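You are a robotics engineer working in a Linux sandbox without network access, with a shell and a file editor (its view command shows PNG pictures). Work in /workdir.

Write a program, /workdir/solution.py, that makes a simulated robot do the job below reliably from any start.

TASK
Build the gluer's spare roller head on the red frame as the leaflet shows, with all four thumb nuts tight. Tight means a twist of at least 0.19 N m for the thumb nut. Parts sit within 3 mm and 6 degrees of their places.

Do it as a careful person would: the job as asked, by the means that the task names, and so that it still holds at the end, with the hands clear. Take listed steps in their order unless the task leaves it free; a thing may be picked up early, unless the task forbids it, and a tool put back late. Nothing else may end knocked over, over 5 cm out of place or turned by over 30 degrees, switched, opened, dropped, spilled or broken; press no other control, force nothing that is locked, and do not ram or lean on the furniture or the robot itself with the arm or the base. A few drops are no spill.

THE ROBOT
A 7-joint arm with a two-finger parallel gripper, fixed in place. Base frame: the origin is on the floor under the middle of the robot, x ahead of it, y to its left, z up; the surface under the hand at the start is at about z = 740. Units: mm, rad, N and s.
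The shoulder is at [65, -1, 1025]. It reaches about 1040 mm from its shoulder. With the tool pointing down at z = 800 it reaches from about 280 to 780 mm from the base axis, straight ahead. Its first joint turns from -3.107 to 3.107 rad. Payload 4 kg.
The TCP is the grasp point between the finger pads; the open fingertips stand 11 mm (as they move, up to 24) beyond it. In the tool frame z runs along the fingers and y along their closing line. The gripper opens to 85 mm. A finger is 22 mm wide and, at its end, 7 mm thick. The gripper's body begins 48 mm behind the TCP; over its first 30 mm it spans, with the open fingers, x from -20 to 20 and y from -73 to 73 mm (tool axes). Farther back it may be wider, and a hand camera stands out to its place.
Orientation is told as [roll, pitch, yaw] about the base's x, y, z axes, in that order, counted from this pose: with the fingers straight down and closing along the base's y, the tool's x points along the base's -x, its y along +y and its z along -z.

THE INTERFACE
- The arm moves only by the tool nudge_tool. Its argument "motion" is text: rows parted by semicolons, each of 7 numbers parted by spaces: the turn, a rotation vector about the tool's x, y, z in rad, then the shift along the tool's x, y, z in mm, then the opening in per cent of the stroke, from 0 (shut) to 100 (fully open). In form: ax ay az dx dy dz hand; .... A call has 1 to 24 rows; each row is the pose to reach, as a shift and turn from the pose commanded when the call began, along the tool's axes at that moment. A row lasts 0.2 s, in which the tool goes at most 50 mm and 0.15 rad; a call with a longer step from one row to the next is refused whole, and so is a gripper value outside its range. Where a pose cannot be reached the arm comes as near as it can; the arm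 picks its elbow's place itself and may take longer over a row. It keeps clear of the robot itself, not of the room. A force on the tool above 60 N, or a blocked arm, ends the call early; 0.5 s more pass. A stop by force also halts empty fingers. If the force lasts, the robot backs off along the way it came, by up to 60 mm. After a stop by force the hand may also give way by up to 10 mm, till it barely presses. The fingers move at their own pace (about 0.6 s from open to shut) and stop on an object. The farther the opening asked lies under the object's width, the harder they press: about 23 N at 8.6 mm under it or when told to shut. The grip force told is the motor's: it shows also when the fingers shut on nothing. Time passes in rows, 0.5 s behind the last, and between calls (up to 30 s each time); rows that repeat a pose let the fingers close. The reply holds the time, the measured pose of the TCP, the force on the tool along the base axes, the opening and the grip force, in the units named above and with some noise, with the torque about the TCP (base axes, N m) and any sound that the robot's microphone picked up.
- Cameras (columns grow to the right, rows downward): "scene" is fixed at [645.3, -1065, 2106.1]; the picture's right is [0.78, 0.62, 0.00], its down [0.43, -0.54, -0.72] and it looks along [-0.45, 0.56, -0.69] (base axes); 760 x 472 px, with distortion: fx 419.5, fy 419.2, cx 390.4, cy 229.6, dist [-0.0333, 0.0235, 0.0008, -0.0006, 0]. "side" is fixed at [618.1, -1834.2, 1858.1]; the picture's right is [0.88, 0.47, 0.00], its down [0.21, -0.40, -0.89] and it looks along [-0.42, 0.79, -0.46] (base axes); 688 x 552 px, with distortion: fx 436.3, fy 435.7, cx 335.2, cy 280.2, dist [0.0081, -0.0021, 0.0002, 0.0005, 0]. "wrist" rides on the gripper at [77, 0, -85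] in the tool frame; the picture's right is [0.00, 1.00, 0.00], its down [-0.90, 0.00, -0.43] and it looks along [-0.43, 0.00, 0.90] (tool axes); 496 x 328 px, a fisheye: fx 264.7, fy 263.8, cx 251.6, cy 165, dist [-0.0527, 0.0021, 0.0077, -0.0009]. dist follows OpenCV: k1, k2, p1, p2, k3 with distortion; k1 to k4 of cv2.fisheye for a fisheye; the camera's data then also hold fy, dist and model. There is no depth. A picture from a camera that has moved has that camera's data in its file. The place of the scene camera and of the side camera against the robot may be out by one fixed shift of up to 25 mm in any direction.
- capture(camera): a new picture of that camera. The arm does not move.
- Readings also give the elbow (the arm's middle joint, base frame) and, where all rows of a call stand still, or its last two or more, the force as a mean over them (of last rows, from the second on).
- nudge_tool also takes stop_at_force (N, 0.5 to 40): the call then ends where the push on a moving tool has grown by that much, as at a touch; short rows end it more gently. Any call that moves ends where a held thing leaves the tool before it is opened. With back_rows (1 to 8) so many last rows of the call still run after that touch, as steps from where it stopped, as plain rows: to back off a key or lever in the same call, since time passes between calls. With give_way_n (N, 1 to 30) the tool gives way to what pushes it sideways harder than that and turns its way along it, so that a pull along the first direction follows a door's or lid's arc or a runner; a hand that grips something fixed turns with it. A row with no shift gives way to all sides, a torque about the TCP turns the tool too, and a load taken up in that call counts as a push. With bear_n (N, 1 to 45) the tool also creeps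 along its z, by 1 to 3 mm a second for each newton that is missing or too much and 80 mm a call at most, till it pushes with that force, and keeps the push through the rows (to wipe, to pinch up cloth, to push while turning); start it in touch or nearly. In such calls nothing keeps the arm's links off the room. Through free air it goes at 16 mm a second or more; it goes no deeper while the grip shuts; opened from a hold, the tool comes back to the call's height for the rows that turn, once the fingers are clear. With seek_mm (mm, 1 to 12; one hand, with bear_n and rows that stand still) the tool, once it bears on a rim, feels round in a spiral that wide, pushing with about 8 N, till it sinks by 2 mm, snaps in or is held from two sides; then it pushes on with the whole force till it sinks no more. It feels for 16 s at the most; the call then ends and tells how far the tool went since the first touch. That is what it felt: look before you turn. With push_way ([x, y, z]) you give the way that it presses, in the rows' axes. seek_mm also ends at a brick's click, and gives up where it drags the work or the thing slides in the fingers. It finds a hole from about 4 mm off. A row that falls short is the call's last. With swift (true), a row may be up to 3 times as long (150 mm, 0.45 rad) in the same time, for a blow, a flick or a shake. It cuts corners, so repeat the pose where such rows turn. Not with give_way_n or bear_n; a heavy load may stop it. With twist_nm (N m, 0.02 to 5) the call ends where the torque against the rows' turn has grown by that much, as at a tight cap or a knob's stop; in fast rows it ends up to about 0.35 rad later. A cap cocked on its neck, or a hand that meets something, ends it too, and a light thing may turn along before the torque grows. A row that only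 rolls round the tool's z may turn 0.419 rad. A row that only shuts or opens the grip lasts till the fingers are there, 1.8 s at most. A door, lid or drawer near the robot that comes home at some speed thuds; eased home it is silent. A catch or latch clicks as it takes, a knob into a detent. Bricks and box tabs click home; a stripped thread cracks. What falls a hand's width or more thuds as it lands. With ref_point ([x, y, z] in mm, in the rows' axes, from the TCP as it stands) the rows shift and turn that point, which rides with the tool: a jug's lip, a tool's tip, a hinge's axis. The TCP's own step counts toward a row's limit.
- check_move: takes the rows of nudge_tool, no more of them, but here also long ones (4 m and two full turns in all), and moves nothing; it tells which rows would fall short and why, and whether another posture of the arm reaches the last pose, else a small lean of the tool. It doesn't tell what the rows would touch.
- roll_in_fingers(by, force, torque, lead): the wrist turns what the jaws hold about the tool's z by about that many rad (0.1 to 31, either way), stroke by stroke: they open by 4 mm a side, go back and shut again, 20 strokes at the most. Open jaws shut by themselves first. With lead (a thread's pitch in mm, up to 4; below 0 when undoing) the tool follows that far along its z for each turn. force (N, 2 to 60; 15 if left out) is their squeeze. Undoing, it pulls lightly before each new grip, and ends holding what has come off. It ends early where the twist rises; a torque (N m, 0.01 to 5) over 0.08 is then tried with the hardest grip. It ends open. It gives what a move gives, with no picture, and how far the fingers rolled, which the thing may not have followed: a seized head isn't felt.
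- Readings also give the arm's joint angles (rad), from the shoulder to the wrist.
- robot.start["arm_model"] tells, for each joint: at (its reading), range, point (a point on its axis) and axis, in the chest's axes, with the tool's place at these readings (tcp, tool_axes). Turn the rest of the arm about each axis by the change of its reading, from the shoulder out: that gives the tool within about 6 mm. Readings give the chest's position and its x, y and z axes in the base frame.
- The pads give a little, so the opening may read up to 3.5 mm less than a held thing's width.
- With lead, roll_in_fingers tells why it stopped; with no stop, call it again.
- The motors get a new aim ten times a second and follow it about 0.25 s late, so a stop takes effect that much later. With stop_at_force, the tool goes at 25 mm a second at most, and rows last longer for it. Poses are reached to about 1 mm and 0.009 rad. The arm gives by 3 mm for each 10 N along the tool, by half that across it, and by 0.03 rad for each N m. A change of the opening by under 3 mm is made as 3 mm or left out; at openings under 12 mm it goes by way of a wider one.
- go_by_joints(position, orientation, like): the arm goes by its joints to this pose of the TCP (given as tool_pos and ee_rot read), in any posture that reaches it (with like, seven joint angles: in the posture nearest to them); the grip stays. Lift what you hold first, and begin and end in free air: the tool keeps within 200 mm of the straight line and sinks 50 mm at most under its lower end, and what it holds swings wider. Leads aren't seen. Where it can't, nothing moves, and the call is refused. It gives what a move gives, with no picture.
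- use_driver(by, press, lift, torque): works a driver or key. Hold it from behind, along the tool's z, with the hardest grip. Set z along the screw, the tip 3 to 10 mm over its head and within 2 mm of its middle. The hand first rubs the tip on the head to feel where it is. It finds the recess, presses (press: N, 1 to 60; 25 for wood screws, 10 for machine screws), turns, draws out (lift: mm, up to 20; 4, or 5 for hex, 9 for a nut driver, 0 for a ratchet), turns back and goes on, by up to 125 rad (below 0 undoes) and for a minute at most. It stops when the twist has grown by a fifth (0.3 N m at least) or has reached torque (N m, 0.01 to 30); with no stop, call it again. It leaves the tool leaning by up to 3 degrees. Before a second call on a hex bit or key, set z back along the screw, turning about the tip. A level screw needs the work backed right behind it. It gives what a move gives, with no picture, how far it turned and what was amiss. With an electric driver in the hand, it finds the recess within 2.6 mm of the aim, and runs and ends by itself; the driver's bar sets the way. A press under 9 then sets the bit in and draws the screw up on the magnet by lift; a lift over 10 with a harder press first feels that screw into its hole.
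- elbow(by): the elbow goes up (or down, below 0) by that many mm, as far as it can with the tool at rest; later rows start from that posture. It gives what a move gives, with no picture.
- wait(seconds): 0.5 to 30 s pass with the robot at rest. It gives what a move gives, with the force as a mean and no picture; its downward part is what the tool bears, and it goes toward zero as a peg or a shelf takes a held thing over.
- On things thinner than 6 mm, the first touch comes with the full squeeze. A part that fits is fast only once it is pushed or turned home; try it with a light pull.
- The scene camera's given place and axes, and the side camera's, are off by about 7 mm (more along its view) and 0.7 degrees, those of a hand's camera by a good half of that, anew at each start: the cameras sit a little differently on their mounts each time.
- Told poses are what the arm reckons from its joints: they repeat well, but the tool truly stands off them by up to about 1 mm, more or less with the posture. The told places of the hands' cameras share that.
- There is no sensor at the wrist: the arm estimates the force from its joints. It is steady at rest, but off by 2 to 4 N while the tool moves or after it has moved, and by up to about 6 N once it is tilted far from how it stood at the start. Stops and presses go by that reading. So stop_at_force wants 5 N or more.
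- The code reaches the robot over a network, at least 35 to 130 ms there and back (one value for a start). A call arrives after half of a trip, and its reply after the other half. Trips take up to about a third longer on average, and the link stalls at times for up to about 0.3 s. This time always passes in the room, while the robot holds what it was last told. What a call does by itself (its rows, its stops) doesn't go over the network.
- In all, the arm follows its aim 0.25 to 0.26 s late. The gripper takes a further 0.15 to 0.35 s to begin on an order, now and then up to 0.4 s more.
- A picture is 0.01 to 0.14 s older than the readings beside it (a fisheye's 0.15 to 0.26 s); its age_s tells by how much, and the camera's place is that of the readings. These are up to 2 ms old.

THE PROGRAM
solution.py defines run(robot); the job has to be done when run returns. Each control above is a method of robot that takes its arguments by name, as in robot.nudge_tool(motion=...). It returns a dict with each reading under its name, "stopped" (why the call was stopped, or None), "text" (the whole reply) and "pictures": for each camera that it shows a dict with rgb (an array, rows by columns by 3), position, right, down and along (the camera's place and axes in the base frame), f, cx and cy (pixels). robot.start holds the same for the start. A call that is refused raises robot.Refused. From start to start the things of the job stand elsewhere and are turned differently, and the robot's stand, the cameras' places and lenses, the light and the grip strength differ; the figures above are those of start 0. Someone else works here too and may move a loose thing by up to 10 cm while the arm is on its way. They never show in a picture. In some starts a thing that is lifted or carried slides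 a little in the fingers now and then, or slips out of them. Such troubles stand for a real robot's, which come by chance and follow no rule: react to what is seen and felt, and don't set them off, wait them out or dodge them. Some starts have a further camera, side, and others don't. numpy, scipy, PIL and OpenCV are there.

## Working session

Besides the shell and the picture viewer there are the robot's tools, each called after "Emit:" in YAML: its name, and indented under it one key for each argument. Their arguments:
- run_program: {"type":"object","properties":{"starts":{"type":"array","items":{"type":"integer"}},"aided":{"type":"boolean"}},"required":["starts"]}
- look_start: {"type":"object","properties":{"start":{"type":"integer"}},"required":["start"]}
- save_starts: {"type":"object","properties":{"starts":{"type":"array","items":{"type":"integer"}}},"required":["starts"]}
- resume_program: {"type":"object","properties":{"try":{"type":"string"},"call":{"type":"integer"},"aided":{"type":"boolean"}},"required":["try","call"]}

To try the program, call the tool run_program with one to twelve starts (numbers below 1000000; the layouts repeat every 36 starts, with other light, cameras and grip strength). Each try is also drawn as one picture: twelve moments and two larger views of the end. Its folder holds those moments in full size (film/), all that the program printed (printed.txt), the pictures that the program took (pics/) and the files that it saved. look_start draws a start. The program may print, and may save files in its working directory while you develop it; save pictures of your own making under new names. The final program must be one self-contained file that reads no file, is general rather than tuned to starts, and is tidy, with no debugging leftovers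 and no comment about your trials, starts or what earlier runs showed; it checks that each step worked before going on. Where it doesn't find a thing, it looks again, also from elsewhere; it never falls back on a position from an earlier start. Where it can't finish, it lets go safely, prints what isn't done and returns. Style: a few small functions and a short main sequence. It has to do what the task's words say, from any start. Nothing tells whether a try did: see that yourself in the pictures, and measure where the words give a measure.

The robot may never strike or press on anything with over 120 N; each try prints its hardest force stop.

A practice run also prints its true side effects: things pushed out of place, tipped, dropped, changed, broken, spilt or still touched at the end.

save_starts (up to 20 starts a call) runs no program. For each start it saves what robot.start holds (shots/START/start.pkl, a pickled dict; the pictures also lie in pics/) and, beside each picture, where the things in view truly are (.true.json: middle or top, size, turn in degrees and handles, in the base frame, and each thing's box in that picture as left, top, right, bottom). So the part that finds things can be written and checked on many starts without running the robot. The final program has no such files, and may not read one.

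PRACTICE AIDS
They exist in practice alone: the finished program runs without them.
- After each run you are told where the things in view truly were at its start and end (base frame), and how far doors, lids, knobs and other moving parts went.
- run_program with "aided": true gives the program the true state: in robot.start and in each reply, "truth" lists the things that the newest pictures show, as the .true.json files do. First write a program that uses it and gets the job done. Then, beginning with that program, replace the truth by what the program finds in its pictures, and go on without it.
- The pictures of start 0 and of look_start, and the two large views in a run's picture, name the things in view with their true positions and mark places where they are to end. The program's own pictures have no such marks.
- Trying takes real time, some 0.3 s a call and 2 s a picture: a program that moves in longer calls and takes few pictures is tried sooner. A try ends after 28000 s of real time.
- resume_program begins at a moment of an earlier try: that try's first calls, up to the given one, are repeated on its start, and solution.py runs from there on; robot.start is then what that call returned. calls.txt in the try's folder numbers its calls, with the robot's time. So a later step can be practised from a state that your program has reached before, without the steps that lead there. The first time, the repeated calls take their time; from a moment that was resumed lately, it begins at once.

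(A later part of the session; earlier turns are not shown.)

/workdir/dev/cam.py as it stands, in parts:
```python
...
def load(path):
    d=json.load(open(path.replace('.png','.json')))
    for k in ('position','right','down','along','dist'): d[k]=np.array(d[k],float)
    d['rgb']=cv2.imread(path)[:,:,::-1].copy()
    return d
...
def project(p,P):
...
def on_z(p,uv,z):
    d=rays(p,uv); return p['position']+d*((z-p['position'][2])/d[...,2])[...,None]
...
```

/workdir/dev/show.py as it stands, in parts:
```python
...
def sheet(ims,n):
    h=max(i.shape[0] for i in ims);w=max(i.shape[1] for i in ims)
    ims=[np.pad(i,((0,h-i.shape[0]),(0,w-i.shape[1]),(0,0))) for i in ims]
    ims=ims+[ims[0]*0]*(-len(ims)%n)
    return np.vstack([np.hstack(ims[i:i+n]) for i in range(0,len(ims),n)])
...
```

```bash
cd /workdir && cat dev/dims.py && cat dev/dims2.py | head -150 && cat solution.py | tail -80
```

```text
import sys,pickle; sys.path.insert(0,'dev')
from core import *; from show import sheet
from scipy.optimize import least_squares
M=mirrored
def frame(d):
    B=[(-115,115,-80,80,0,d['base'])]
    B+=M((d['px0'],d['px1'],d['py0'],d['py1'],d['base'],d['ptop']-3),[0,1])+M((d['px0'],d['px1'],d['py0']+2.5,d['py1'],d['ptop']-3,d['ptop']),[0,1])
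    B+=M((d['px0'],d['px1'],-d['py0'],d['py0'],d['base'],d['sill']),[0])
    B+=M((-d['sx'],d['sx'],d['sy0'],d['sy1'],d['sz0'],d['sz1']),[1])+M((d['lx0'],d['lx1'],d['ly0'],d['ly1'],d['base'],d['sz0']),[0,1])
    B+=M((d['ex0'],d['ex1'],-d['ey'],d['ey'],d['base'],d['lug']),[0])+M((d['gx0'],d['gx1'],d['gy0'],d['gy1'],d['base'],d['lug']),[0,1])
    R=[(2,i*d['stx'],j*d['sty'],d['str'],d['ptop'],d['stz']) for i in (1,-1) for j in (1,-1)]
    R+=[(2,i*d['wx'],-d['wy'],d['pr'],d['sz1'],d['pz']) for i in (1,-1)]+[(2,i*d['nx'],d['ny'],d['pr'],d['sz1'],d['pz']) for i in (1,-1)]
    return Shape(B,R,step=3)
FR=dict(base=12,px0=78.5,px1=90.5,py0=15.3,py1=34.5,ptop=141,sill=41,sx=49,sy0=41,sy1=71,sz0=65,sz1=70,lx0=35,lx1=47,ly0=50,ly1=62,ex0=67,ex1=70,ey=15,lug=17,gx0=37,gx1=52,gy0=30,gy1=33,stx=84.5,sty=25,str=3,stz=166,wx=32,wy=62.5,nx=20,ny=62.5,pr=2.5,pz=79)
def block(d):
    B=[(-d['t'],d['t'],-d['b'],d['b'],0,d['n'])]+M((d['g'],d['t'],d['b'],d['l'],0,d['h']),[0,1])
    if 'peg' in d: return Shape([(-d['t'],d['t'],-d['b'],d['b'],0,d['h'])]+B[1:],[(2,0,0,d['pr'],d['h'],d['peg'])])
    return Shape(B+M((-d['t'],d['t'],d['u'],d['b'],d['n'],d['h']-2),[1])+M((-d['t'],d['t'],d['u']+1.5,d['b'],d['h']-2,d['h']),[1]))
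def ring(d): return Shape([],[(2,0,0,d['r'],0,d['h'])],[(2,0,0,d['hole'],0,d['h'])])
def bar(d): return Shape([(-d['t'],d['t'],-d['l'],d['l'],0,d['h'])],[],[(2,0,j*d['y'],d['hole'],0,d['h']) for j in (1,-1)])
def roller(d): return Shape([],[(0,0,0,d['r'],-d['l'],d['l'])]+[(0,0,0,d['s'],*sorted((j*d['l'],j*d['e']))) for j in (1,-1)]+[(0,0,0,d['c'],*sorted((j*d['c0'],j*d['c1']))) for j in (1,-1)],step=2)
def plate(d): return Shape([(-d['l'],d['l'],-d['w'],d['w'],0,d['t'])]+M((d['f'],d['l'],-d['w'],d['w'],d['t'],d['h']),[0]),[],[(2,j*d['hx'],-d['hy'],d['hole'],0,d['t']) for j in (1,-1)],step=2)
def comb(d): return Shape([(-d['l'],d['l'],d['y0'],d['w'],0,d['t']),(-d['l'],d['l'],d['f'],d['w'],d['t'],d['h'])]+[(k*d['p']-d['tw'],k*d['p']+d['tw'],-d['w'],d['y0'],d['tz'],d['t']) for k in range(-3,4)],[],[(2,j*d['hx'],d['hy'],d['hole'],0,d['t']) for j in (1,-1)],step=2)
def trough(d): return Shape([(-d['l'],d['l'],-d['w'],d['w'],0,d['b'])]+M((-d['l'],d['l'],d['wi'],d['w'],d['b'],d['h']),[1])+M((d['li'],d['l'],-d['wi'],d['wi'],d['b'],d['h']),[0]),step=2.5)
def fit(build,d,T,views,free=(0,1,2,3,4,5),mount=None,sched=(6,5,4,3,2.5,2,1.5,1.5),dims=True,fixed=()):
    d=dict(d)
    for it,reach in enumerate(sched):
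        sh=build(d); keys=[k for k in d if k not in fixed] if dims and it>1 else []
        alt=[build({**d,k:d[k]+.05}) if False else build({**d,k:d[k]+.05}) for k in keys]
        Js,r,W=[],[],[]
        for v in views:
            if mount is not None: v.remount(mount)
            P,Tn,ID=sh.outline(apply(inv(T),v.eye),True); Pw=apply(T,P); ok=v.sees(Pw)
            if ok.sum()<5: continue
            P,Pw,Tn,ID=P[ok],Pw[ok],Tn[ok]@T[:3,:3].T,ID[ok]
            uv,n,dd,w=v.match(Pw,Tn,reach)
            G=np.stack([((v.project(Pw+.1*e)-uv)*n).sum(1)*10 for e in np.eye(3)],1)
            J=[np.c_[G,np.cross(Pw-T[:3,3],G)/100][:,list(free)]]
            J+=[(((a.at(ID)-P)@T[:3,:3].T*G).sum(1)/.05)[:,None] for a in alt]
            if mount is not None: J.append(-np.c_[G@v.T[:3,:3],np.cross(Pw-v.eye,G)@v.T[:3,:3]/100])
            Js.append(np.hstack(J)); r.append(dd); W.append(w)
        J,r,W=np.vstack(Js),np.concatenate(r),np.concatenate(W); x=np.zeros(J.shape[1])
        for _ in range(6):
            w=W/(1+((r-J@x)/(reach*.25))**2)**1.5; x=np.linalg.solve(J.T@(J*w[:,None])+.5*np.eye(len(x)),J.T@(w*r))
        m=np.zeros(6); m[list(free)]=x[:len(free)]; T=pose(T[:3,3]+m[:3],turn(m[3:]/100)@T[:3,:3])
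        for k,u in zip(keys,x[len(free):]): d[k]+=u
        if mount is not None: mount=mount+x[-6:]
    print({k:round(float(v),2) for k,v in d.items()},'\n  pose',T[:3,3].round(2),np.degrees(Rotation.from_matrix(T[:3,:3]).as_euler('xyz')).round(2),'med',np.median(abs(r[W>.5])).round(2),mount)
    return d,T,mount
m0=np.array([-0.07,-1.83,4.89,-0.55,0.57,-0.08])
A=pickle.load(open('runs/005_start2/views.pkl','rb')); B=pickle.load(open('runs/006_start2/views.pkl','rb'))
if __name__=='__main__':
    V=[View(p,m0) for p in A[:14]+B[11:16]]
    d,T,m=fit(frame,FR,pose([463,-18,740],yawed(np.radians(94))),V,mount=m0,free=(0,1,5),sched=(6,5,4,4,3,3,2.5,2,2,1.5,1.5))
    cv2.imwrite('pics/a.png',sheet([draw(V[i],frame(d),T,2.6) for i in (3,6,12,16,17,18)],3))
    for v in V: fit(frame,d,T,[v],dims=False,sched=(2,1.5,1.5),free=(0,1,2,5)) if 0 else None
from dims import *
V=[View(p,m0) for p in A[:14]+B[11:16]]
FR.update(px0=79,px1=91,py0=15,py1=35,ptop=142.5,sill=40,sx=50,sy0=42,sy1=72,sz0=65,sz1=71,lx0=38,lx1=49,ly0=52,ly1=68,lug=20,stx=85,sty=26,stz=166,wy=63,ny=63)
d,T,m=fit(frame,FR,pose([462,-17.3,740],yawed(np.radians(94))),V,mount=m0,free=(0,1,2,5),sched=(3,3,2.5,2,2,1.5,1.5),fixed=('str','pr'))
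S=[draw(V[i],frame(d),T,1.6) for i in (17,18)]
def go(build,d,p,yaw,ps,show,sc,free=(0,1,5),R=np.eye(3),**k):
    V=[View(q,m) for q in ps]; d,T,_=fit(build,d,pose(p,yawed(np.radians(yaw))@R),V,free=free,sched=(4,3,3,2.5,2,1.5,1.5,1.2),**k)
    S.extend(draw(V[i],build(d),T,sc,6) for i in show)
b=dict(t=10.5,b=14.5,g=6.5,l=20.5,u=6.5)
go(block,dict(b,n=6,h=22),[438,185,749],-90,A[14:18]+B[3:7],[4],5)
go(block,dict(b,n=31.5,h=47.5),[428,398,749],-78,A[22:26]+B[0:3],[4],4)
go(block,dict(t=10.5,b=14.5,g=6.5,l=20.5,n=1,h=12,pr=3.3,peg=20),[454,241,749],152,A[18:22]+B[7:9],[4],5)
go(ring,dict(r=10,h=17.5,hole=4),[419,319,749],0,A[26:30]+A[30:32]+B[10:11],[0],8)
go(bar,dict(t=9,l=37,h=10,y=26,hole=4),[370,365,758],0,A[30:34]+A[22:26],[0],3.5)
v=View(A[30],m); import cam
q=dict(A[30]); q['position']=v.eye; q['right'],q['down'],q['along']=v.T[:3,:3].T
n=cam.on_z(q,np.array([130+157/1.3,65+48/1.3]),752); print(n)
go(ring,dict(r=12,h=12,hole=3),[n[0],n[1],740],0,A[30:34],[0,2],8)
go(roller,dict(r=23.5,l=55,s=6,e=100,c=8,c0=70,c1=73),[522,275,775],-90,A[34:38]+B[9:11],[1],1.8,free=(0,1,2,5))
go(roller,dict(r=18,l=55,s=6,e=100,c=8,c0=70,c1=73),[522,-315,775],-90,A[50:54],[1],1.8,free=(0,1,2,5))
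go(plate,dict(l=55,w=25,t=3,f=52,h=15,hx=32,hy=13,hole=3),[649,222,749],-130,A[38:42],[1],2.5)
go(trough,dict(l=66,w=29,wi=27,li=64,b=2,h=27),[644,-359,749],-60,A[42:46],[1],2.2)
go(comb,dict(l=55,w=25,y0=-5,t=3,tz=0,f=22,h=15,p=16,tw=4,hx=20,hy=13,hole=3),[685,-193,746],-170,A[46:50],[1,3],2.5,free=(0,1,2,3,4,5),R=turn([0,-.1,0]),fixed=('tz','h'))
cv2.imwrite('pics/a.png',sheet([s[:400,:450] for s in S],4))
import numpy as np, cv2, pickle
from scipy.spatial.transform import Rotation as Rot
R0=np.diag([-1.,1.,-1.]); CAM=np.array([77.,0,-85]); ALONG=np.array([-.4314,0,.9022]); SH=np.array([60.,0,1025])
def rv(w): return Rot.from_rotvec(w).as_matrix()
def Rz(a): return rv([0,0,a])
def rot(rpy): return Rot.from_euler('xyz',rpy).as_matrix()@R0
def down(yaw,tilt=0.): return Rz(yaw)@rv([0,-tilt,0])@R0
def wrap(a): return (a+np.pi)%(2*np.pi)-np.pi
def split(p,R):
    z=R[:,2]; ax=np.cross([0,0,-1.],z); s=np.linalg.norm(ax); lean=ax/(s+1e-12)*np.arctan2(s,-z[2])
    U=rv(-lean)@R@R0; w=p-309.5*z-SH; az=np.arctan2(w[1],w[0])
    return lean, az, wrap(np.arctan2(U[1,0],U[0,0])-az+np.pi)
def reach(p,R): return np.linalg.norm(p-309.5*R[:,2]-SH)
class Arm:
    def __init__(s,robot):
        s.r=robot; s.last=robot.start; s.sync(); s.hand=100.; s.pics=[]
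    def sync(s):
        s.p=np.array(s.last['tool_pos'],float); s.R=rot(s.last['ee_rot'])
    def follow(s,poses,**kw):
        for i in range(0,len(poses),24):
            ch=poses[i:i+24]
            rows=[np.r_[Rot.from_matrix(s.R.T@R).as_rotvec(),s.R.T@(p-s.p),s.hand] for p,R in ch]
            s.last=s.r.nudge_tool(motion='; '.join(' '.join('%.4f'%v for v in r) for r in rows),**kw)
            s.p,s.R=ch[-1]
            if s.last['stopped'] or np.linalg.norm(s.p-s.last['tool_pos'])>4:
                print('STOP',s.p.round(1),s.last['text']); s.sync(); return s.last
        return s.last
    def move(s,p=None,R=None,hand=None,step=40,turn=0.125,hold=0,**kw):
        p=s.p if p is None else np.array(p,float); R=s.R if R is None else R
        if hand is not None: s.hand=hand
        l0,a0,y0=split(s.p,s.R); l1,a1,y1=split(p,R)
        n=max(1,int(np.ceil(max(np.linalg.norm(p-s.p)/step,(abs(y1+a1-y0-a0)+np.linalg.norm(l1-l0))/turn))))
        poses=[]
        for i in range(1,n+1):
            t=i/n
            poses.append((s.p+t*(p-s.p),rv(l0+t*(l1-l0))@Rz((1-t)*(y0+a0)+t*(y1+a1)-np.pi)@R0))
        return s.follow(poses+[poses[-1]]*hold,**kw)
    def snap(s,tag=None):
        c=s.r.capture(camera='wrist'); p=dict(c['pictures']['wrist']); p['tag']=tag
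        p['tool_pos']=s.last['tool_pos'];p['ee_rot']=s.last['ee_rot'];p['truth']=c.get('truth');p['width']=s.last['gripper_width'];p['joints']=s.last['joint angles']
        s.pics.append(p); return p
def run(robot):
    import time
    a=Arm(robot)
    F=[t for t in robot.start['truth'] if t['name']=='roller frame'][0]; C=np.array(F['centre'])
    az=np.arctan2(C[1],C[0]-60)
    def top(c,tag,rel=0.,tilt=-.446):
        az=np.arctan2(c[1],c[0]-60); R=down(az+np.pi+rel,tilt); p=c-R@CAM
        w=p-309.5*R[:,2]-SH; ex=np.hypot(*w[:2])-np.sqrt(722**2-w[2]**2)
        if ex>0: p[:2]-=ex*w[:2]/np.hypot(*w[:2])
        a.move(p,R,hold=1); a.snap(tag)
    a.move([a.p[0],a.p[1],1080])
    top(np.array([60+480*np.cos(.4),480*np.sin(.4),1170]),'sweep')
    for rel in (-2.2,-.75,.75,2.2):
        tilt=-.1 if abs(rel)>1 else -.35
        R=down(az+np.pi+rel,tilt); top(C+[0,0,-20]-R@ALONG*260,'frame',rel,tilt)
    u=np.array([np.cos(az),np.sin(az),0]);v=np.array([-u[1],u[0],0])
    for du,dv in ((-70,190),(-70,390),(130,390),(130,190),(130,-190),(130,-390),(-70,-390),(-70,-190)):
        c=C+du*u+dv*v; c[2]=1045
        if (du,dv)==(130,-190): a.move(a.p+[0,0,50]-60*u)
        if du>0: c[2]=1045
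        top(c,'survey')
    a.move(hand=25,hold=4); a.snap('hand')
    pickle.dump(a.pics,open('views.pkl','wb'))
```

```bash
cd /workdir && cat dev/show.py dev/cam.py && ls start0/pics runs/003_start0 runs/003_start0/pics pics && python -c "
import sys,pickle,cv2; sys.path.insert(0,'dev')
from show import sheet
A=pickle.load(open('runs/007_start0/views.pkl','rb'))
cv2.imwrite('pics/a.png',sheet([p['rgb'][:,:,::-1] for p in A[:1]+A[2:4]+A[5:]],3))
for t in A[0]['truth']: print(t)
"
```

```text
import cv2,numpy as np
def sheet(ims,n):
    h=max(i.shape[0] for i in ims);w=max(i.shape[1] for i in ims)
    ims=[np.pad(i,((0,h-i.shape[0]),(0,w-i.shape[1]),(0,0))) for i in ims]
    ims=ims+[ims[0]*0]*(-len(ims)%n)
    return np.vstack([np.hstack(ims[i:i+n]) for i in range(0,len(ims),n)])
def zoom(v,x0,y0,w,h,s,g=1.):
    im=v['rgb'][y0:y0+h,x0:x0+w,::-1].astype(np.float32)
    return cv2.resize((255*(im/255)**g).astype(np.uint8),None,fx=s,fy=s,interpolation=cv2.INTER_CUBIC)
import numpy as np, cv2, json
def load(path):
    d=json.load(open(path.replace('.png','.json')))
    for k in ('position','right','down','along','dist'): d[k]=np.array(d[k],float)
    d['rgb']=cv2.imread(path)[:,:,::-1].copy()
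    return d
def axes(p): return np.array([p['right'],p['down'],p['along']])
def project(p,P):
    P=np.asarray(P,float); c=(P-p['position'])@axes(p).T
    k=p['dist']
    if p['model']=='fisheye':
        r=np.hypot(c[...,0],c[...,1])+1e-12; t=np.arctan2(r,c[...,2]); t2=t*t
        s=t*(1+t2*(k[0]+t2*(k[1]+t2*(k[2]+t2*k[3]))))/r
        x,y=c[...,0]*s,c[...,1]*s
    else:
        a,b=c[...,0]/c[...,2],c[...,1]/c[...,2]; r2=a*a+b*b
        g=1+r2*(k[0]+r2*(k[1]+r2*k[4]))
        x=a*g+2*k[2]*a*b+k[3]*(r2+2*a*a); y=b*g+k[2]*(r2+2*b*b)+2*k[3]*a*b
    return np.stack([p['cx']+p['f']*x,p['cy']+p['fy']*y],-1)
def rays(p,uv):
    uv=np.asarray(uv,float); sh=uv.shape[:-1]
    K=np.array([[p['f'],0,p['cx']],[0,p['fy'],p['cy']],[0,0,1]])
    if p['model']=='fisheye':
        x=(uv[...,0]-p['cx'])/p['f']; y=(uv[...,1]-p['cy'])/p['fy']; rd=np.hypot(x,y)+1e-12; t=rd.copy(); k=p['dist']
        for _ in range(12):
            t2=t*t; t=rd/(1+t2*(k[0]+t2*(k[1]+t2*(k[2]+t2*k[3]))))
        c=np.stack([np.sin(t)*x/rd,np.sin(t)*y/rd,np.cos(t)],-1)
    else:
        n=cv2.undistortPoints(uv.reshape(-1,1,2),K,p['dist']).reshape(*sh,2)
        c=np.concatenate([n,np.ones((*sh,1))],-1); c/=np.linalg.norm(c,axis=-1,keepdims=True)
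    return c@axes(p)
def on_z(p,uv,z):
    d=rays(p,uv); return p['position']+d*((z-p['position'][2])/d[...,2])[...,None]
def tri(obs):
    A=np.zeros((3,3));b=np.zeros(3)
    for p,uv in obs:
        d=rays(p,uv); M=np.eye(3)-np.outer(d,d); A+=M; b+=M@p['position']
    return np.linalg.solve(A,b)
pics:
a.png
b.png
c.png

runs/003_start0:
calls.txt
film
film.png
pics
printed.txt
solution.py

runs/003_start0/pics:
000_scene.json
000_scene.png
000_side.json
000_side.png
000_wrist.json
000_wrist.png
003_wrist.json
003_wrist.png
006_wrist.json
006_wrist.png
008_wrist.json
008_wrist.png
010_wrist.json
010_wrist.png
012_wrist.json
012_wrist.png
015_wrist.json
015_wrist.png
017_wrist.json
017_wrist.png
019_wrist.json
019_wrist.png
021_wrist.json
021_wrist.png
023_wrist.json
023_wrist.png
026_wrist.json
026_wrist.png
028_wrist.json
028_wrist.png
030_wrist.json
030_wrist.png
032_wrist.json
032_wrist.png
035_wrist.json
035_wrist.png
038_wrist.json
038_wrist.png
039_scene.json
039_scene.png

start0/pics:
000_scene.json
000_scene.png
000_side.json
000_side.png
000_wrist.json
000_wrist.png
{'name': 'roller frame', 'centre': [480.0, 292.0, 823.0], 'size': [230.0, 160.0, 166.0], 'yaw': -45.0, 'tilt': 0, 'foot_top_z': [740.0, 906.0]}
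{'name': 'glue trough', 'centre': [804.0, 126.0, 762.0], 'size': [132.0, 58.0, 27.0], 'yaw': -164.0, 'tilt': 7, 'foot_top_z': [740.0, 784.0]}
{'name': 'short bearing block', 'centre': [297.0, 305.0, 750.0], 'size': [21.0, 41.0, 22.0], 'yaw': 117.0, 'tilt': 90, 'foot_top_z': [740.0, 761.0]}
{'name': 'tall bearing block', 'centre': [112.0, 513.0, 773.0], 'size': [21.0, 41.0, 48.0], 'yaw': -177.0, 'tilt': 0, 'foot_top_z': [749.0, 796.0]}
{'name': 'keeper block', 'centre': [176.0, 470.0, 759.0], 'size': [21.0, 41.0, 20.0], 'yaw': -48.0, 'tilt': 0, 'foot_top_z': [749.0, 769.0]}
{'name': 'green buffer', 'centre': [127.0, 328.0, 749.0], 'size': [20.0, 20.0, 18.0], 'yaw': -37.0, 'tilt': 90, 'foot_top_z': [736.0, 762.0]}
{'name': 'bridge bar', 'centre': [74.0, 449.0, 763.0], 'size': [18.0, 74.0, 10.0], 'yaw': 45.0, 'tilt': 0, 'foot_top_z': [758.0, 768.0]}
{'name': 'short bearing block', 'centre': [540.0, 80.0, 760.0], 'size': [21.0, 41.0, 22.0], 'yaw': -45.0, 'tilt': 0, 'foot_top_z': [749.0, 771.0]}
{'name': 'tall bearing block', 'centre': [644.0, -16.0, 773.0], 'size': [21.0, 41.0, 48.0], 'yaw': -30.0, 'tilt': 0, 'foot_top_z': [749.0, 796.0]}
{'name': 'keeper block', 'centre': [667.0, -47.0, 759.0], 'size': [21.0, 41.0, 20.0], 'yaw': -45.0, 'tilt': 0, 'foot_top_z': [749.0, 769.0]}
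{'name': 'green buffer', 'centre': [547.0, -6.0, 758.0], 'size': [20.0, 20.0, 18.0], 'yaw': 145.0, 'tilt': 0, 'foot_top_z': [749.0, 766.0]}
{'name': 'bridge bar', 'centre': [491.0, 32.0, 763.0], 'size': [18.0, 74.0, 10.0], 'yaw': 45.0, 'tilt': 0, 'foot_top_z': [758.0, 768.0]}
{'name': 'ribbed glue roller', 'centre': [245.0, 493.0, 775.0], 'size': [200.0, 47.0, 47.0], 'yaw': -45.0, 'tilt': 11, 'foot_top_z': [747.0, 803.0]}
{'name': 'chrome roller', 'centre': [663.0, 76.0, 775.0], 'size': [200.0, 36.0, 36.0], 'yaw': -45.0, 'tilt': 11, 'foot_top_z': [754.0, 796.0]}
{'name': 'brass feed plate', 'centre': [308.0, 574.0, 764.0], 'size': [110.0, 50.0, 15.0], 'yaw': -174.0, 'tilt': 8, 'foot_top_z': [749.0, 778.0]}
{'name': 'stripper comb', 'centre': [710.0, 253.0, 753.0], 'size': [110.0, 50.0, 15.0], 'yaw': 110.0, 'tilt': 7, 'foot_top_z': [740.0, 766.0]}
```

View /workdir/pics/a.png

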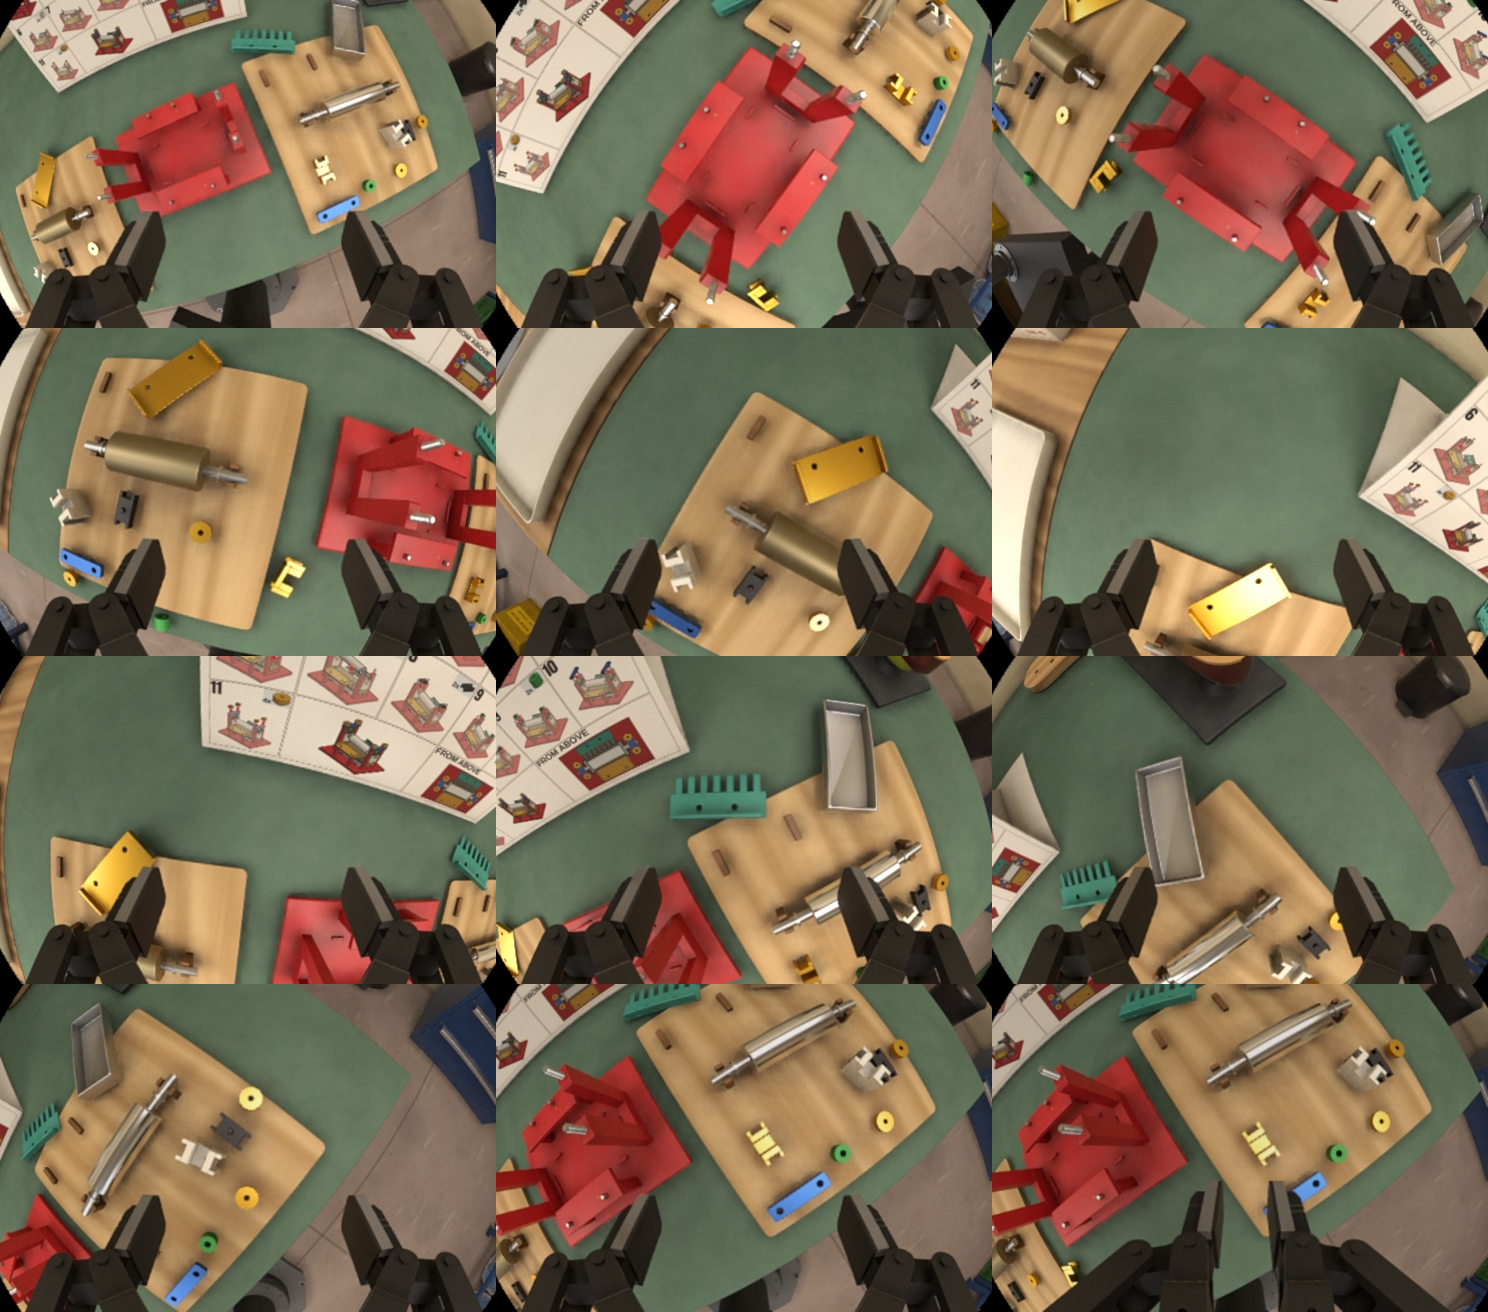

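View /workdir/start0/pics/000_scene.png

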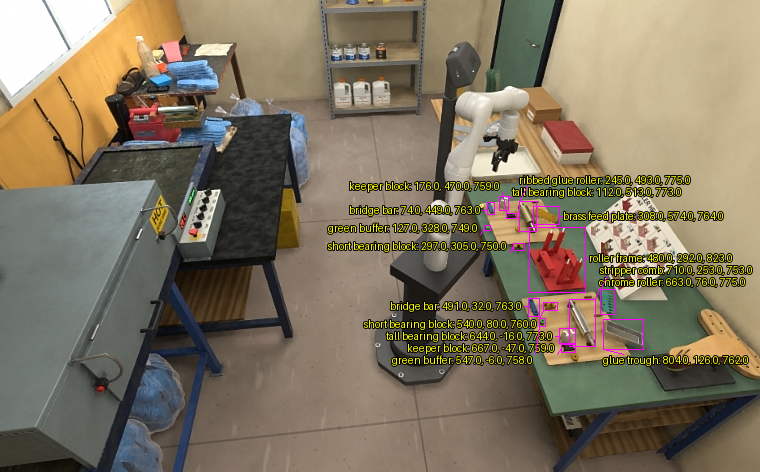

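```bash
cd /workdir && cat dev/leaf.py; python -c "
import sys,pickle,cv2; sys.path.insert(0,'dev')
from show import sheet
ims=[]
for s in (1,3,4,5,11,12):
    A=pickle.load(open(f'runs/007_start{s}/views.pkl','rb'))
    ims+=[A[i]['rgb'][:,:,::-1] for i in (5,12)]
cv2.imwrite('pics/a.png',sheet(ims,3))
ims=[]
for s in (14,15,16,17,19):
    A=pickle.load(open(f'runs/007_start{s}/views.pkl','rb'))
    ims+=[A[i]['rgb'][:,:,::-1] for i in (5,12)]
cv2.imwrite('pics/b.png',sheet(ims,3))
"; ls runs/004_start2 runs/004_start2/pics | head -30
```

```text
import sys,glob; sys.path.insert(0,'dev')
from cam import *
fs=sorted(glob.glob('runs/003_start0/pics/*wrist.png'))[1:]
ps=[load(f) for f in fs]
BL=np.array([472.6,627.3,745]);BR=np.array([738.9,302.4,745]);TL=np.array([591.2,724.4,1007.5])
def rect(p,u0,u1,v0,v1,s=6):
    W=int((u1-u0)*420*s);H=int((v1-v0)*303*s)
    u,v=np.meshgrid(np.linspace(u0,u1,W),np.linspace(v1,v0,H))
    P=BL+u[...,None]*(BR-BL)+v[...,None]*(TL-BL)
    m=project(p,P).astype(np.float32)
    return cv2.remap(p['rgb'][:,:,::-1],m[...,0],m[...,1],cv2.INTER_CUBIC)
row=[rect(ps[i],u-.11,u+.11,.56,.9) for i,u in ((10,.11),(9,.3),(8,.5),(7,.7),(6,.89))]
row2=[rect(ps[i],u-.11,u+.11,.27,.61) for i,u in ((10,.11),(9,.3),(8,.5),(7,.7),(6,.89))]
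h=min(r.shape[0] for r in row+row2);w=min(r.shape[1] for r in row+row2)
al=[r[:h,:w] for r in row+row2]
cv2.imwrite('pics/a.png',np.vstack([np.hstack(al[0:3]),np.hstack(al[3:6])]))
cv2.imwrite('pics/b.png',np.vstack([np.hstack(al[6:9]),np.hstack([al[9],cv2.resize(rect(ps[15],0,1,0,.33,3),(2*w,h))])]))
runs/004_start2:
calls.txt
film
film.png
pics
printed.txt
solution.py

runs/004_start2/pics:
000_scene.json
000_scene.png
000_side.json
000_side.png
000_wrist.json
000_wrist.png
005_wrist.json
005_wrist.png
```

View /workdir/pics/a.png

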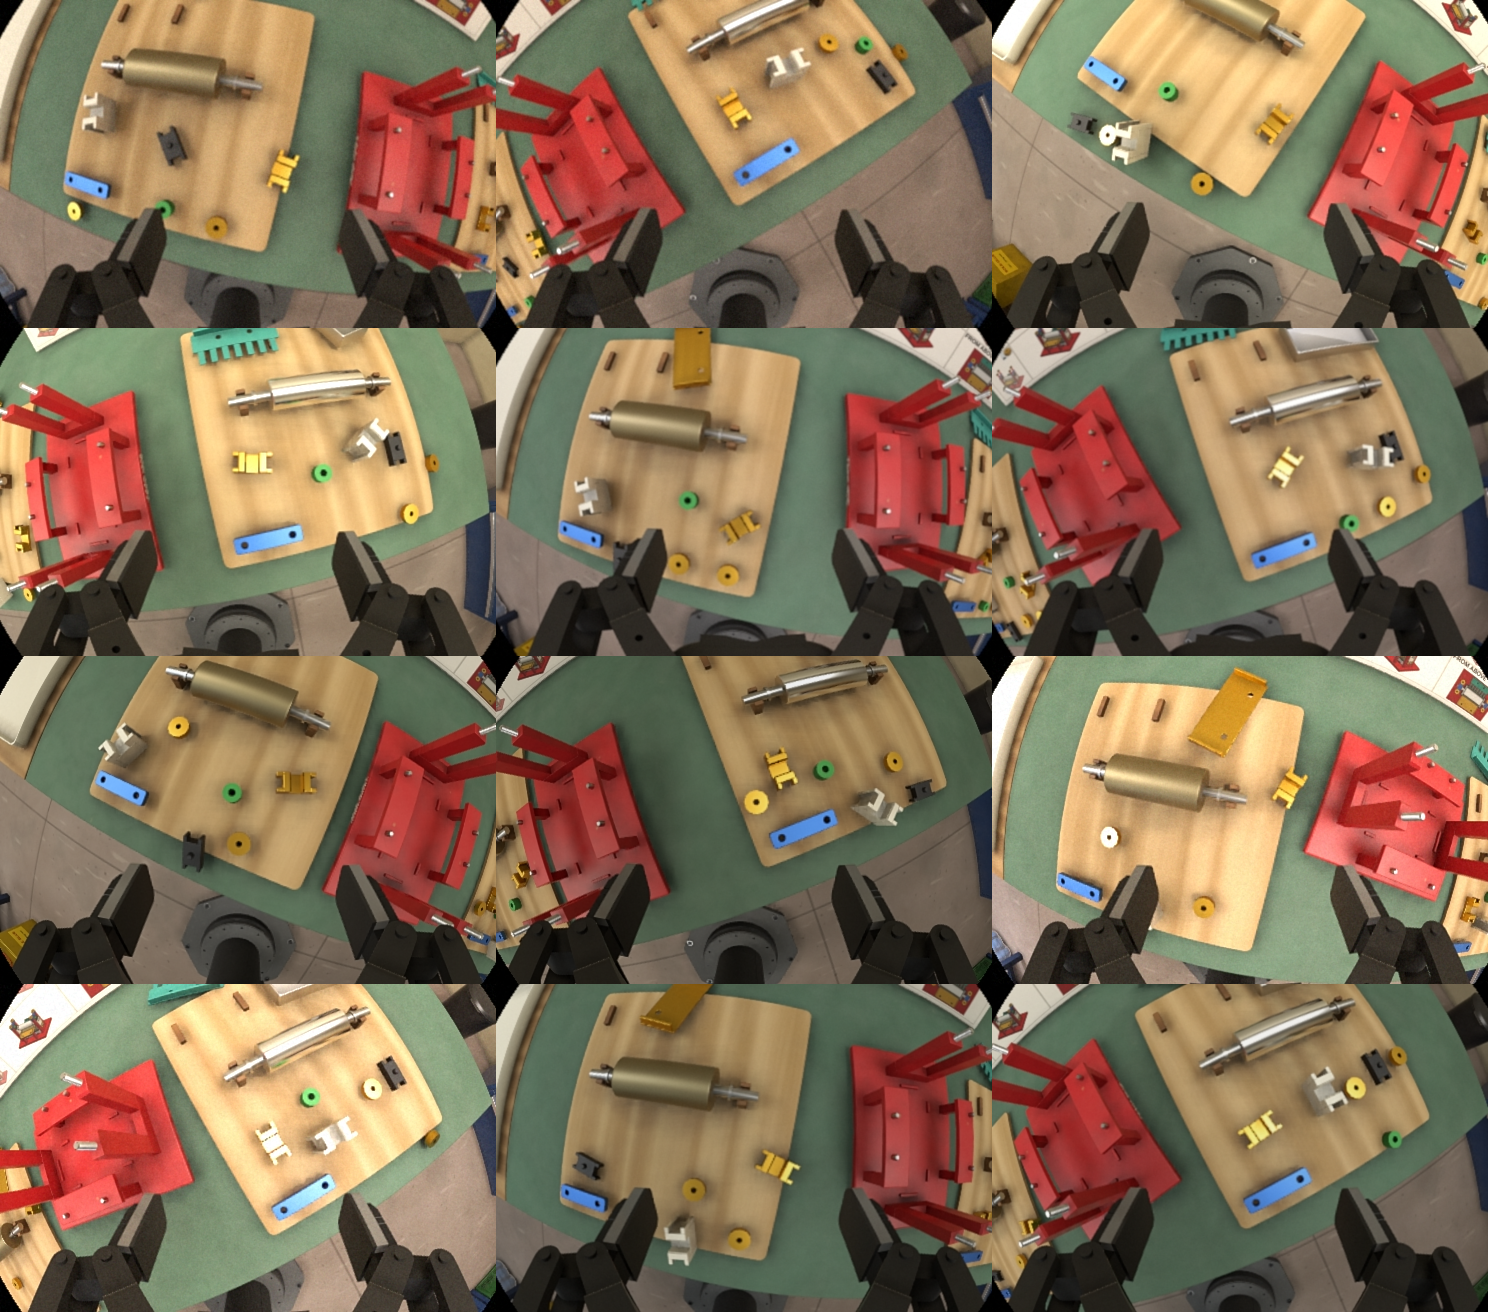

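View /workdir/pics/b.png

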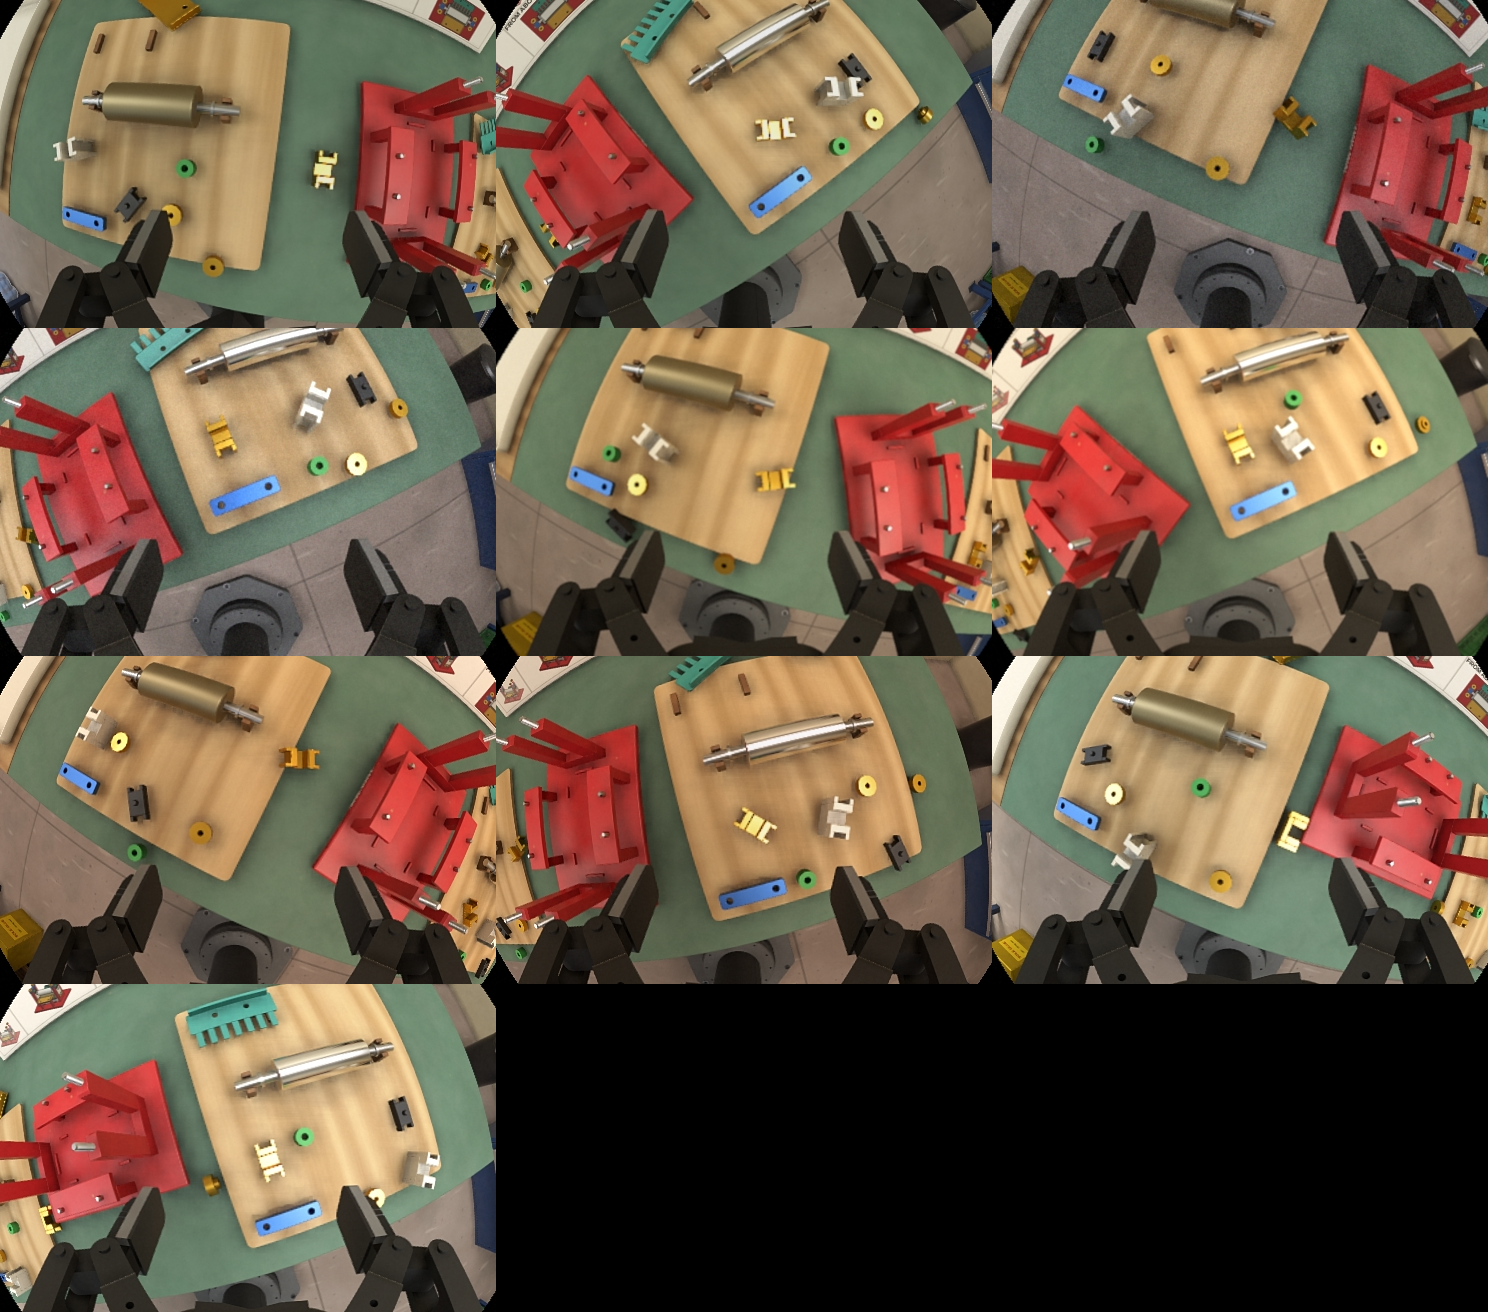

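```bash
cd /workdir && python -c "
import sys,pickle,cv2,numpy as np; sys.path.insert(0,'dev')
from show import sheet
import cam
def crops(s,i,uv,z,sc=5,r=24):
    A=pickle.load(open(f'runs/007_start{s}/views.pkl','rb'))
    P=cam.on_z(A[i],np.array(uv,float),z); print(s,P.round(1)); out=[]
    for p in A:
        q=cam.project(p,P).astype(int)
        if r<q[0]<496-r and r<q[1]<300: out.append((np.linalg.norm(P-p['position']),cv2.resize(p['rgb'][q[1]-r:q[1]+r,q[0]-r:q[0]+r,::-1],None,fx=sc,fy=sc,interpolation=cv2.INTER_CUBIC)))
    out=[o[1] for o in sorted(out,key=lambda o:o[0])]
    return (out+[out[0]*0]*6)[:6]
ims=crops(3,5,(115,134),780)+crops(19,12,(211,201),750)+crops(14,12,(430,115),750)+crops(16,12,(431,96),750)+crops(11,12,(430,153),750)
cv2.imwrite('pics/a.png',sheet(ims,6))
A=pickle.load(open(f'runs/007_start3/views.pkl','rb'))
for t in A[0]['truth']: print(t)
"
```

```text
3 [ 86.4 601.7 780. ]
19 [486.9 269.  750. ]
14 [ 620.2 -168.4  750. ]
16 [712.6 -35.7 750. ]
11 [641.  -95.7 750. ]
{'name': 'roller frame', 'centre': [416.0, 462.0, 823.0], 'size': [230.0, 160.0, 166.0], 'yaw': 44.0, 'tilt': 0, 'foot_top_z': [740.0, 906.0]}
{'name': 'glue trough', 'centre': [795.0, 343.0, 762.0], 'size': [132.0, 58.0, 27.0], 'yaw': -112.0, 'tilt': 7, 'foot_top_z': [740.0, 785.0]}
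{'name': 'short bearing block', 'centre': [271.0, 551.0, 760.0], 'size': [21.0, 41.0, 22.0], 'yaw': 123.0, 'tilt': 0, 'foot_top_z': [749.0, 771.0]}
{'name': 'tall bearing block', 'centre': [116.0, 581.0, 769.0], 'size': [21.0, 41.0, 48.0], 'yaw': -32.0, 'tilt': 15, 'foot_top_z': [740.0, 798.0]}
{'name': 'keeper block', 'centre': [37.0, 636.0, 750.0], 'size': [21.0, 41.0, 20.0], 'yaw': 57.0, 'tilt': 0, 'foot_top_z': [740.0, 760.0]}
{'name': 'green buffer', 'centre': [169.0, 625.0, 758.0], 'size': [20.0, 20.0, 18.0], 'yaw': 125.0, 'tilt': 0, 'foot_top_z': [749.0, 766.0]}
{'name': 'bridge bar', 'centre': [93.0, 682.0, 763.0], 'size': [18.0, 74.0, 10.0], 'yaw': 38.0, 'tilt': 0, 'foot_top_z': [758.0, 768.0]}
{'name': 'short bearing block', 'centre': [552.0, 303.0, 760.0], 'size': [21.0, 41.0, 22.0], 'yaw': -148.0, 'tilt': 0, 'foot_top_z': [749.0, 771.0]}
{'name': 'tall bearing block', 'centre': [641.0, 210.0, 773.0], 'size': [21.0, 41.0, 48.0], 'yaw': -100.0, 'tilt': 0, 'foot_top_z': [749.0, 796.0]}
{'name': 'keeper block', 'centre': [667.0, 165.0, 759.0], 'size': [21.0, 41.0, 20.0], 'yaw': -45.0, 'tilt': 0, 'foot_top_z': [749.0, 769.0]}
{'name': 'green buffer', 'centre': [584.0, 232.0, 758.0], 'size': [20.0, 20.0, 18.0], 'yaw': -131.0, 'tilt': 0, 'foot_top_z': [749.0, 766.0]}
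{'name': 'bridge bar', 'centre': [491.0, 244.0, 763.0], 'size': [18.0, 74.0, 10.0], 'yaw': 45.0, 'tilt': 0, 'foot_top_z': [758.0, 768.0]}
{'name': 'ribbed glue roller', 'centre': [268.0, 706.0, 775.0], 'size': [200.0, 47.0, 47.0], 'yaw': -52.0, 'tilt': 11, 'foot_top_z': [747.0, 803.0]}
{'name': 'chrome roller', 'centre': [663.0, 288.0, 775.0], 'size': [200.0, 36.0, 36.0], 'yaw': -45.0, 'tilt': 11, 'foot_top_z': [754.0, 796.0]}
{'name': 'brass feed plate', 'centre': [362.0, 821.0, 755.0], 'size': [110.0, 50.0, 15.0], 'yaw': 172.0, 'tilt': 8, 'foot_top_z': [740.0, 770.0]}
{'name': 'stripper comb', 'centre': [673.0, 404.0, 765.0], 'size': [110.0, 50.0, 15.0], 'yaw': -45.0, 'tilt': 0, 'foot_top_z': [758.0, 773.0]}
```

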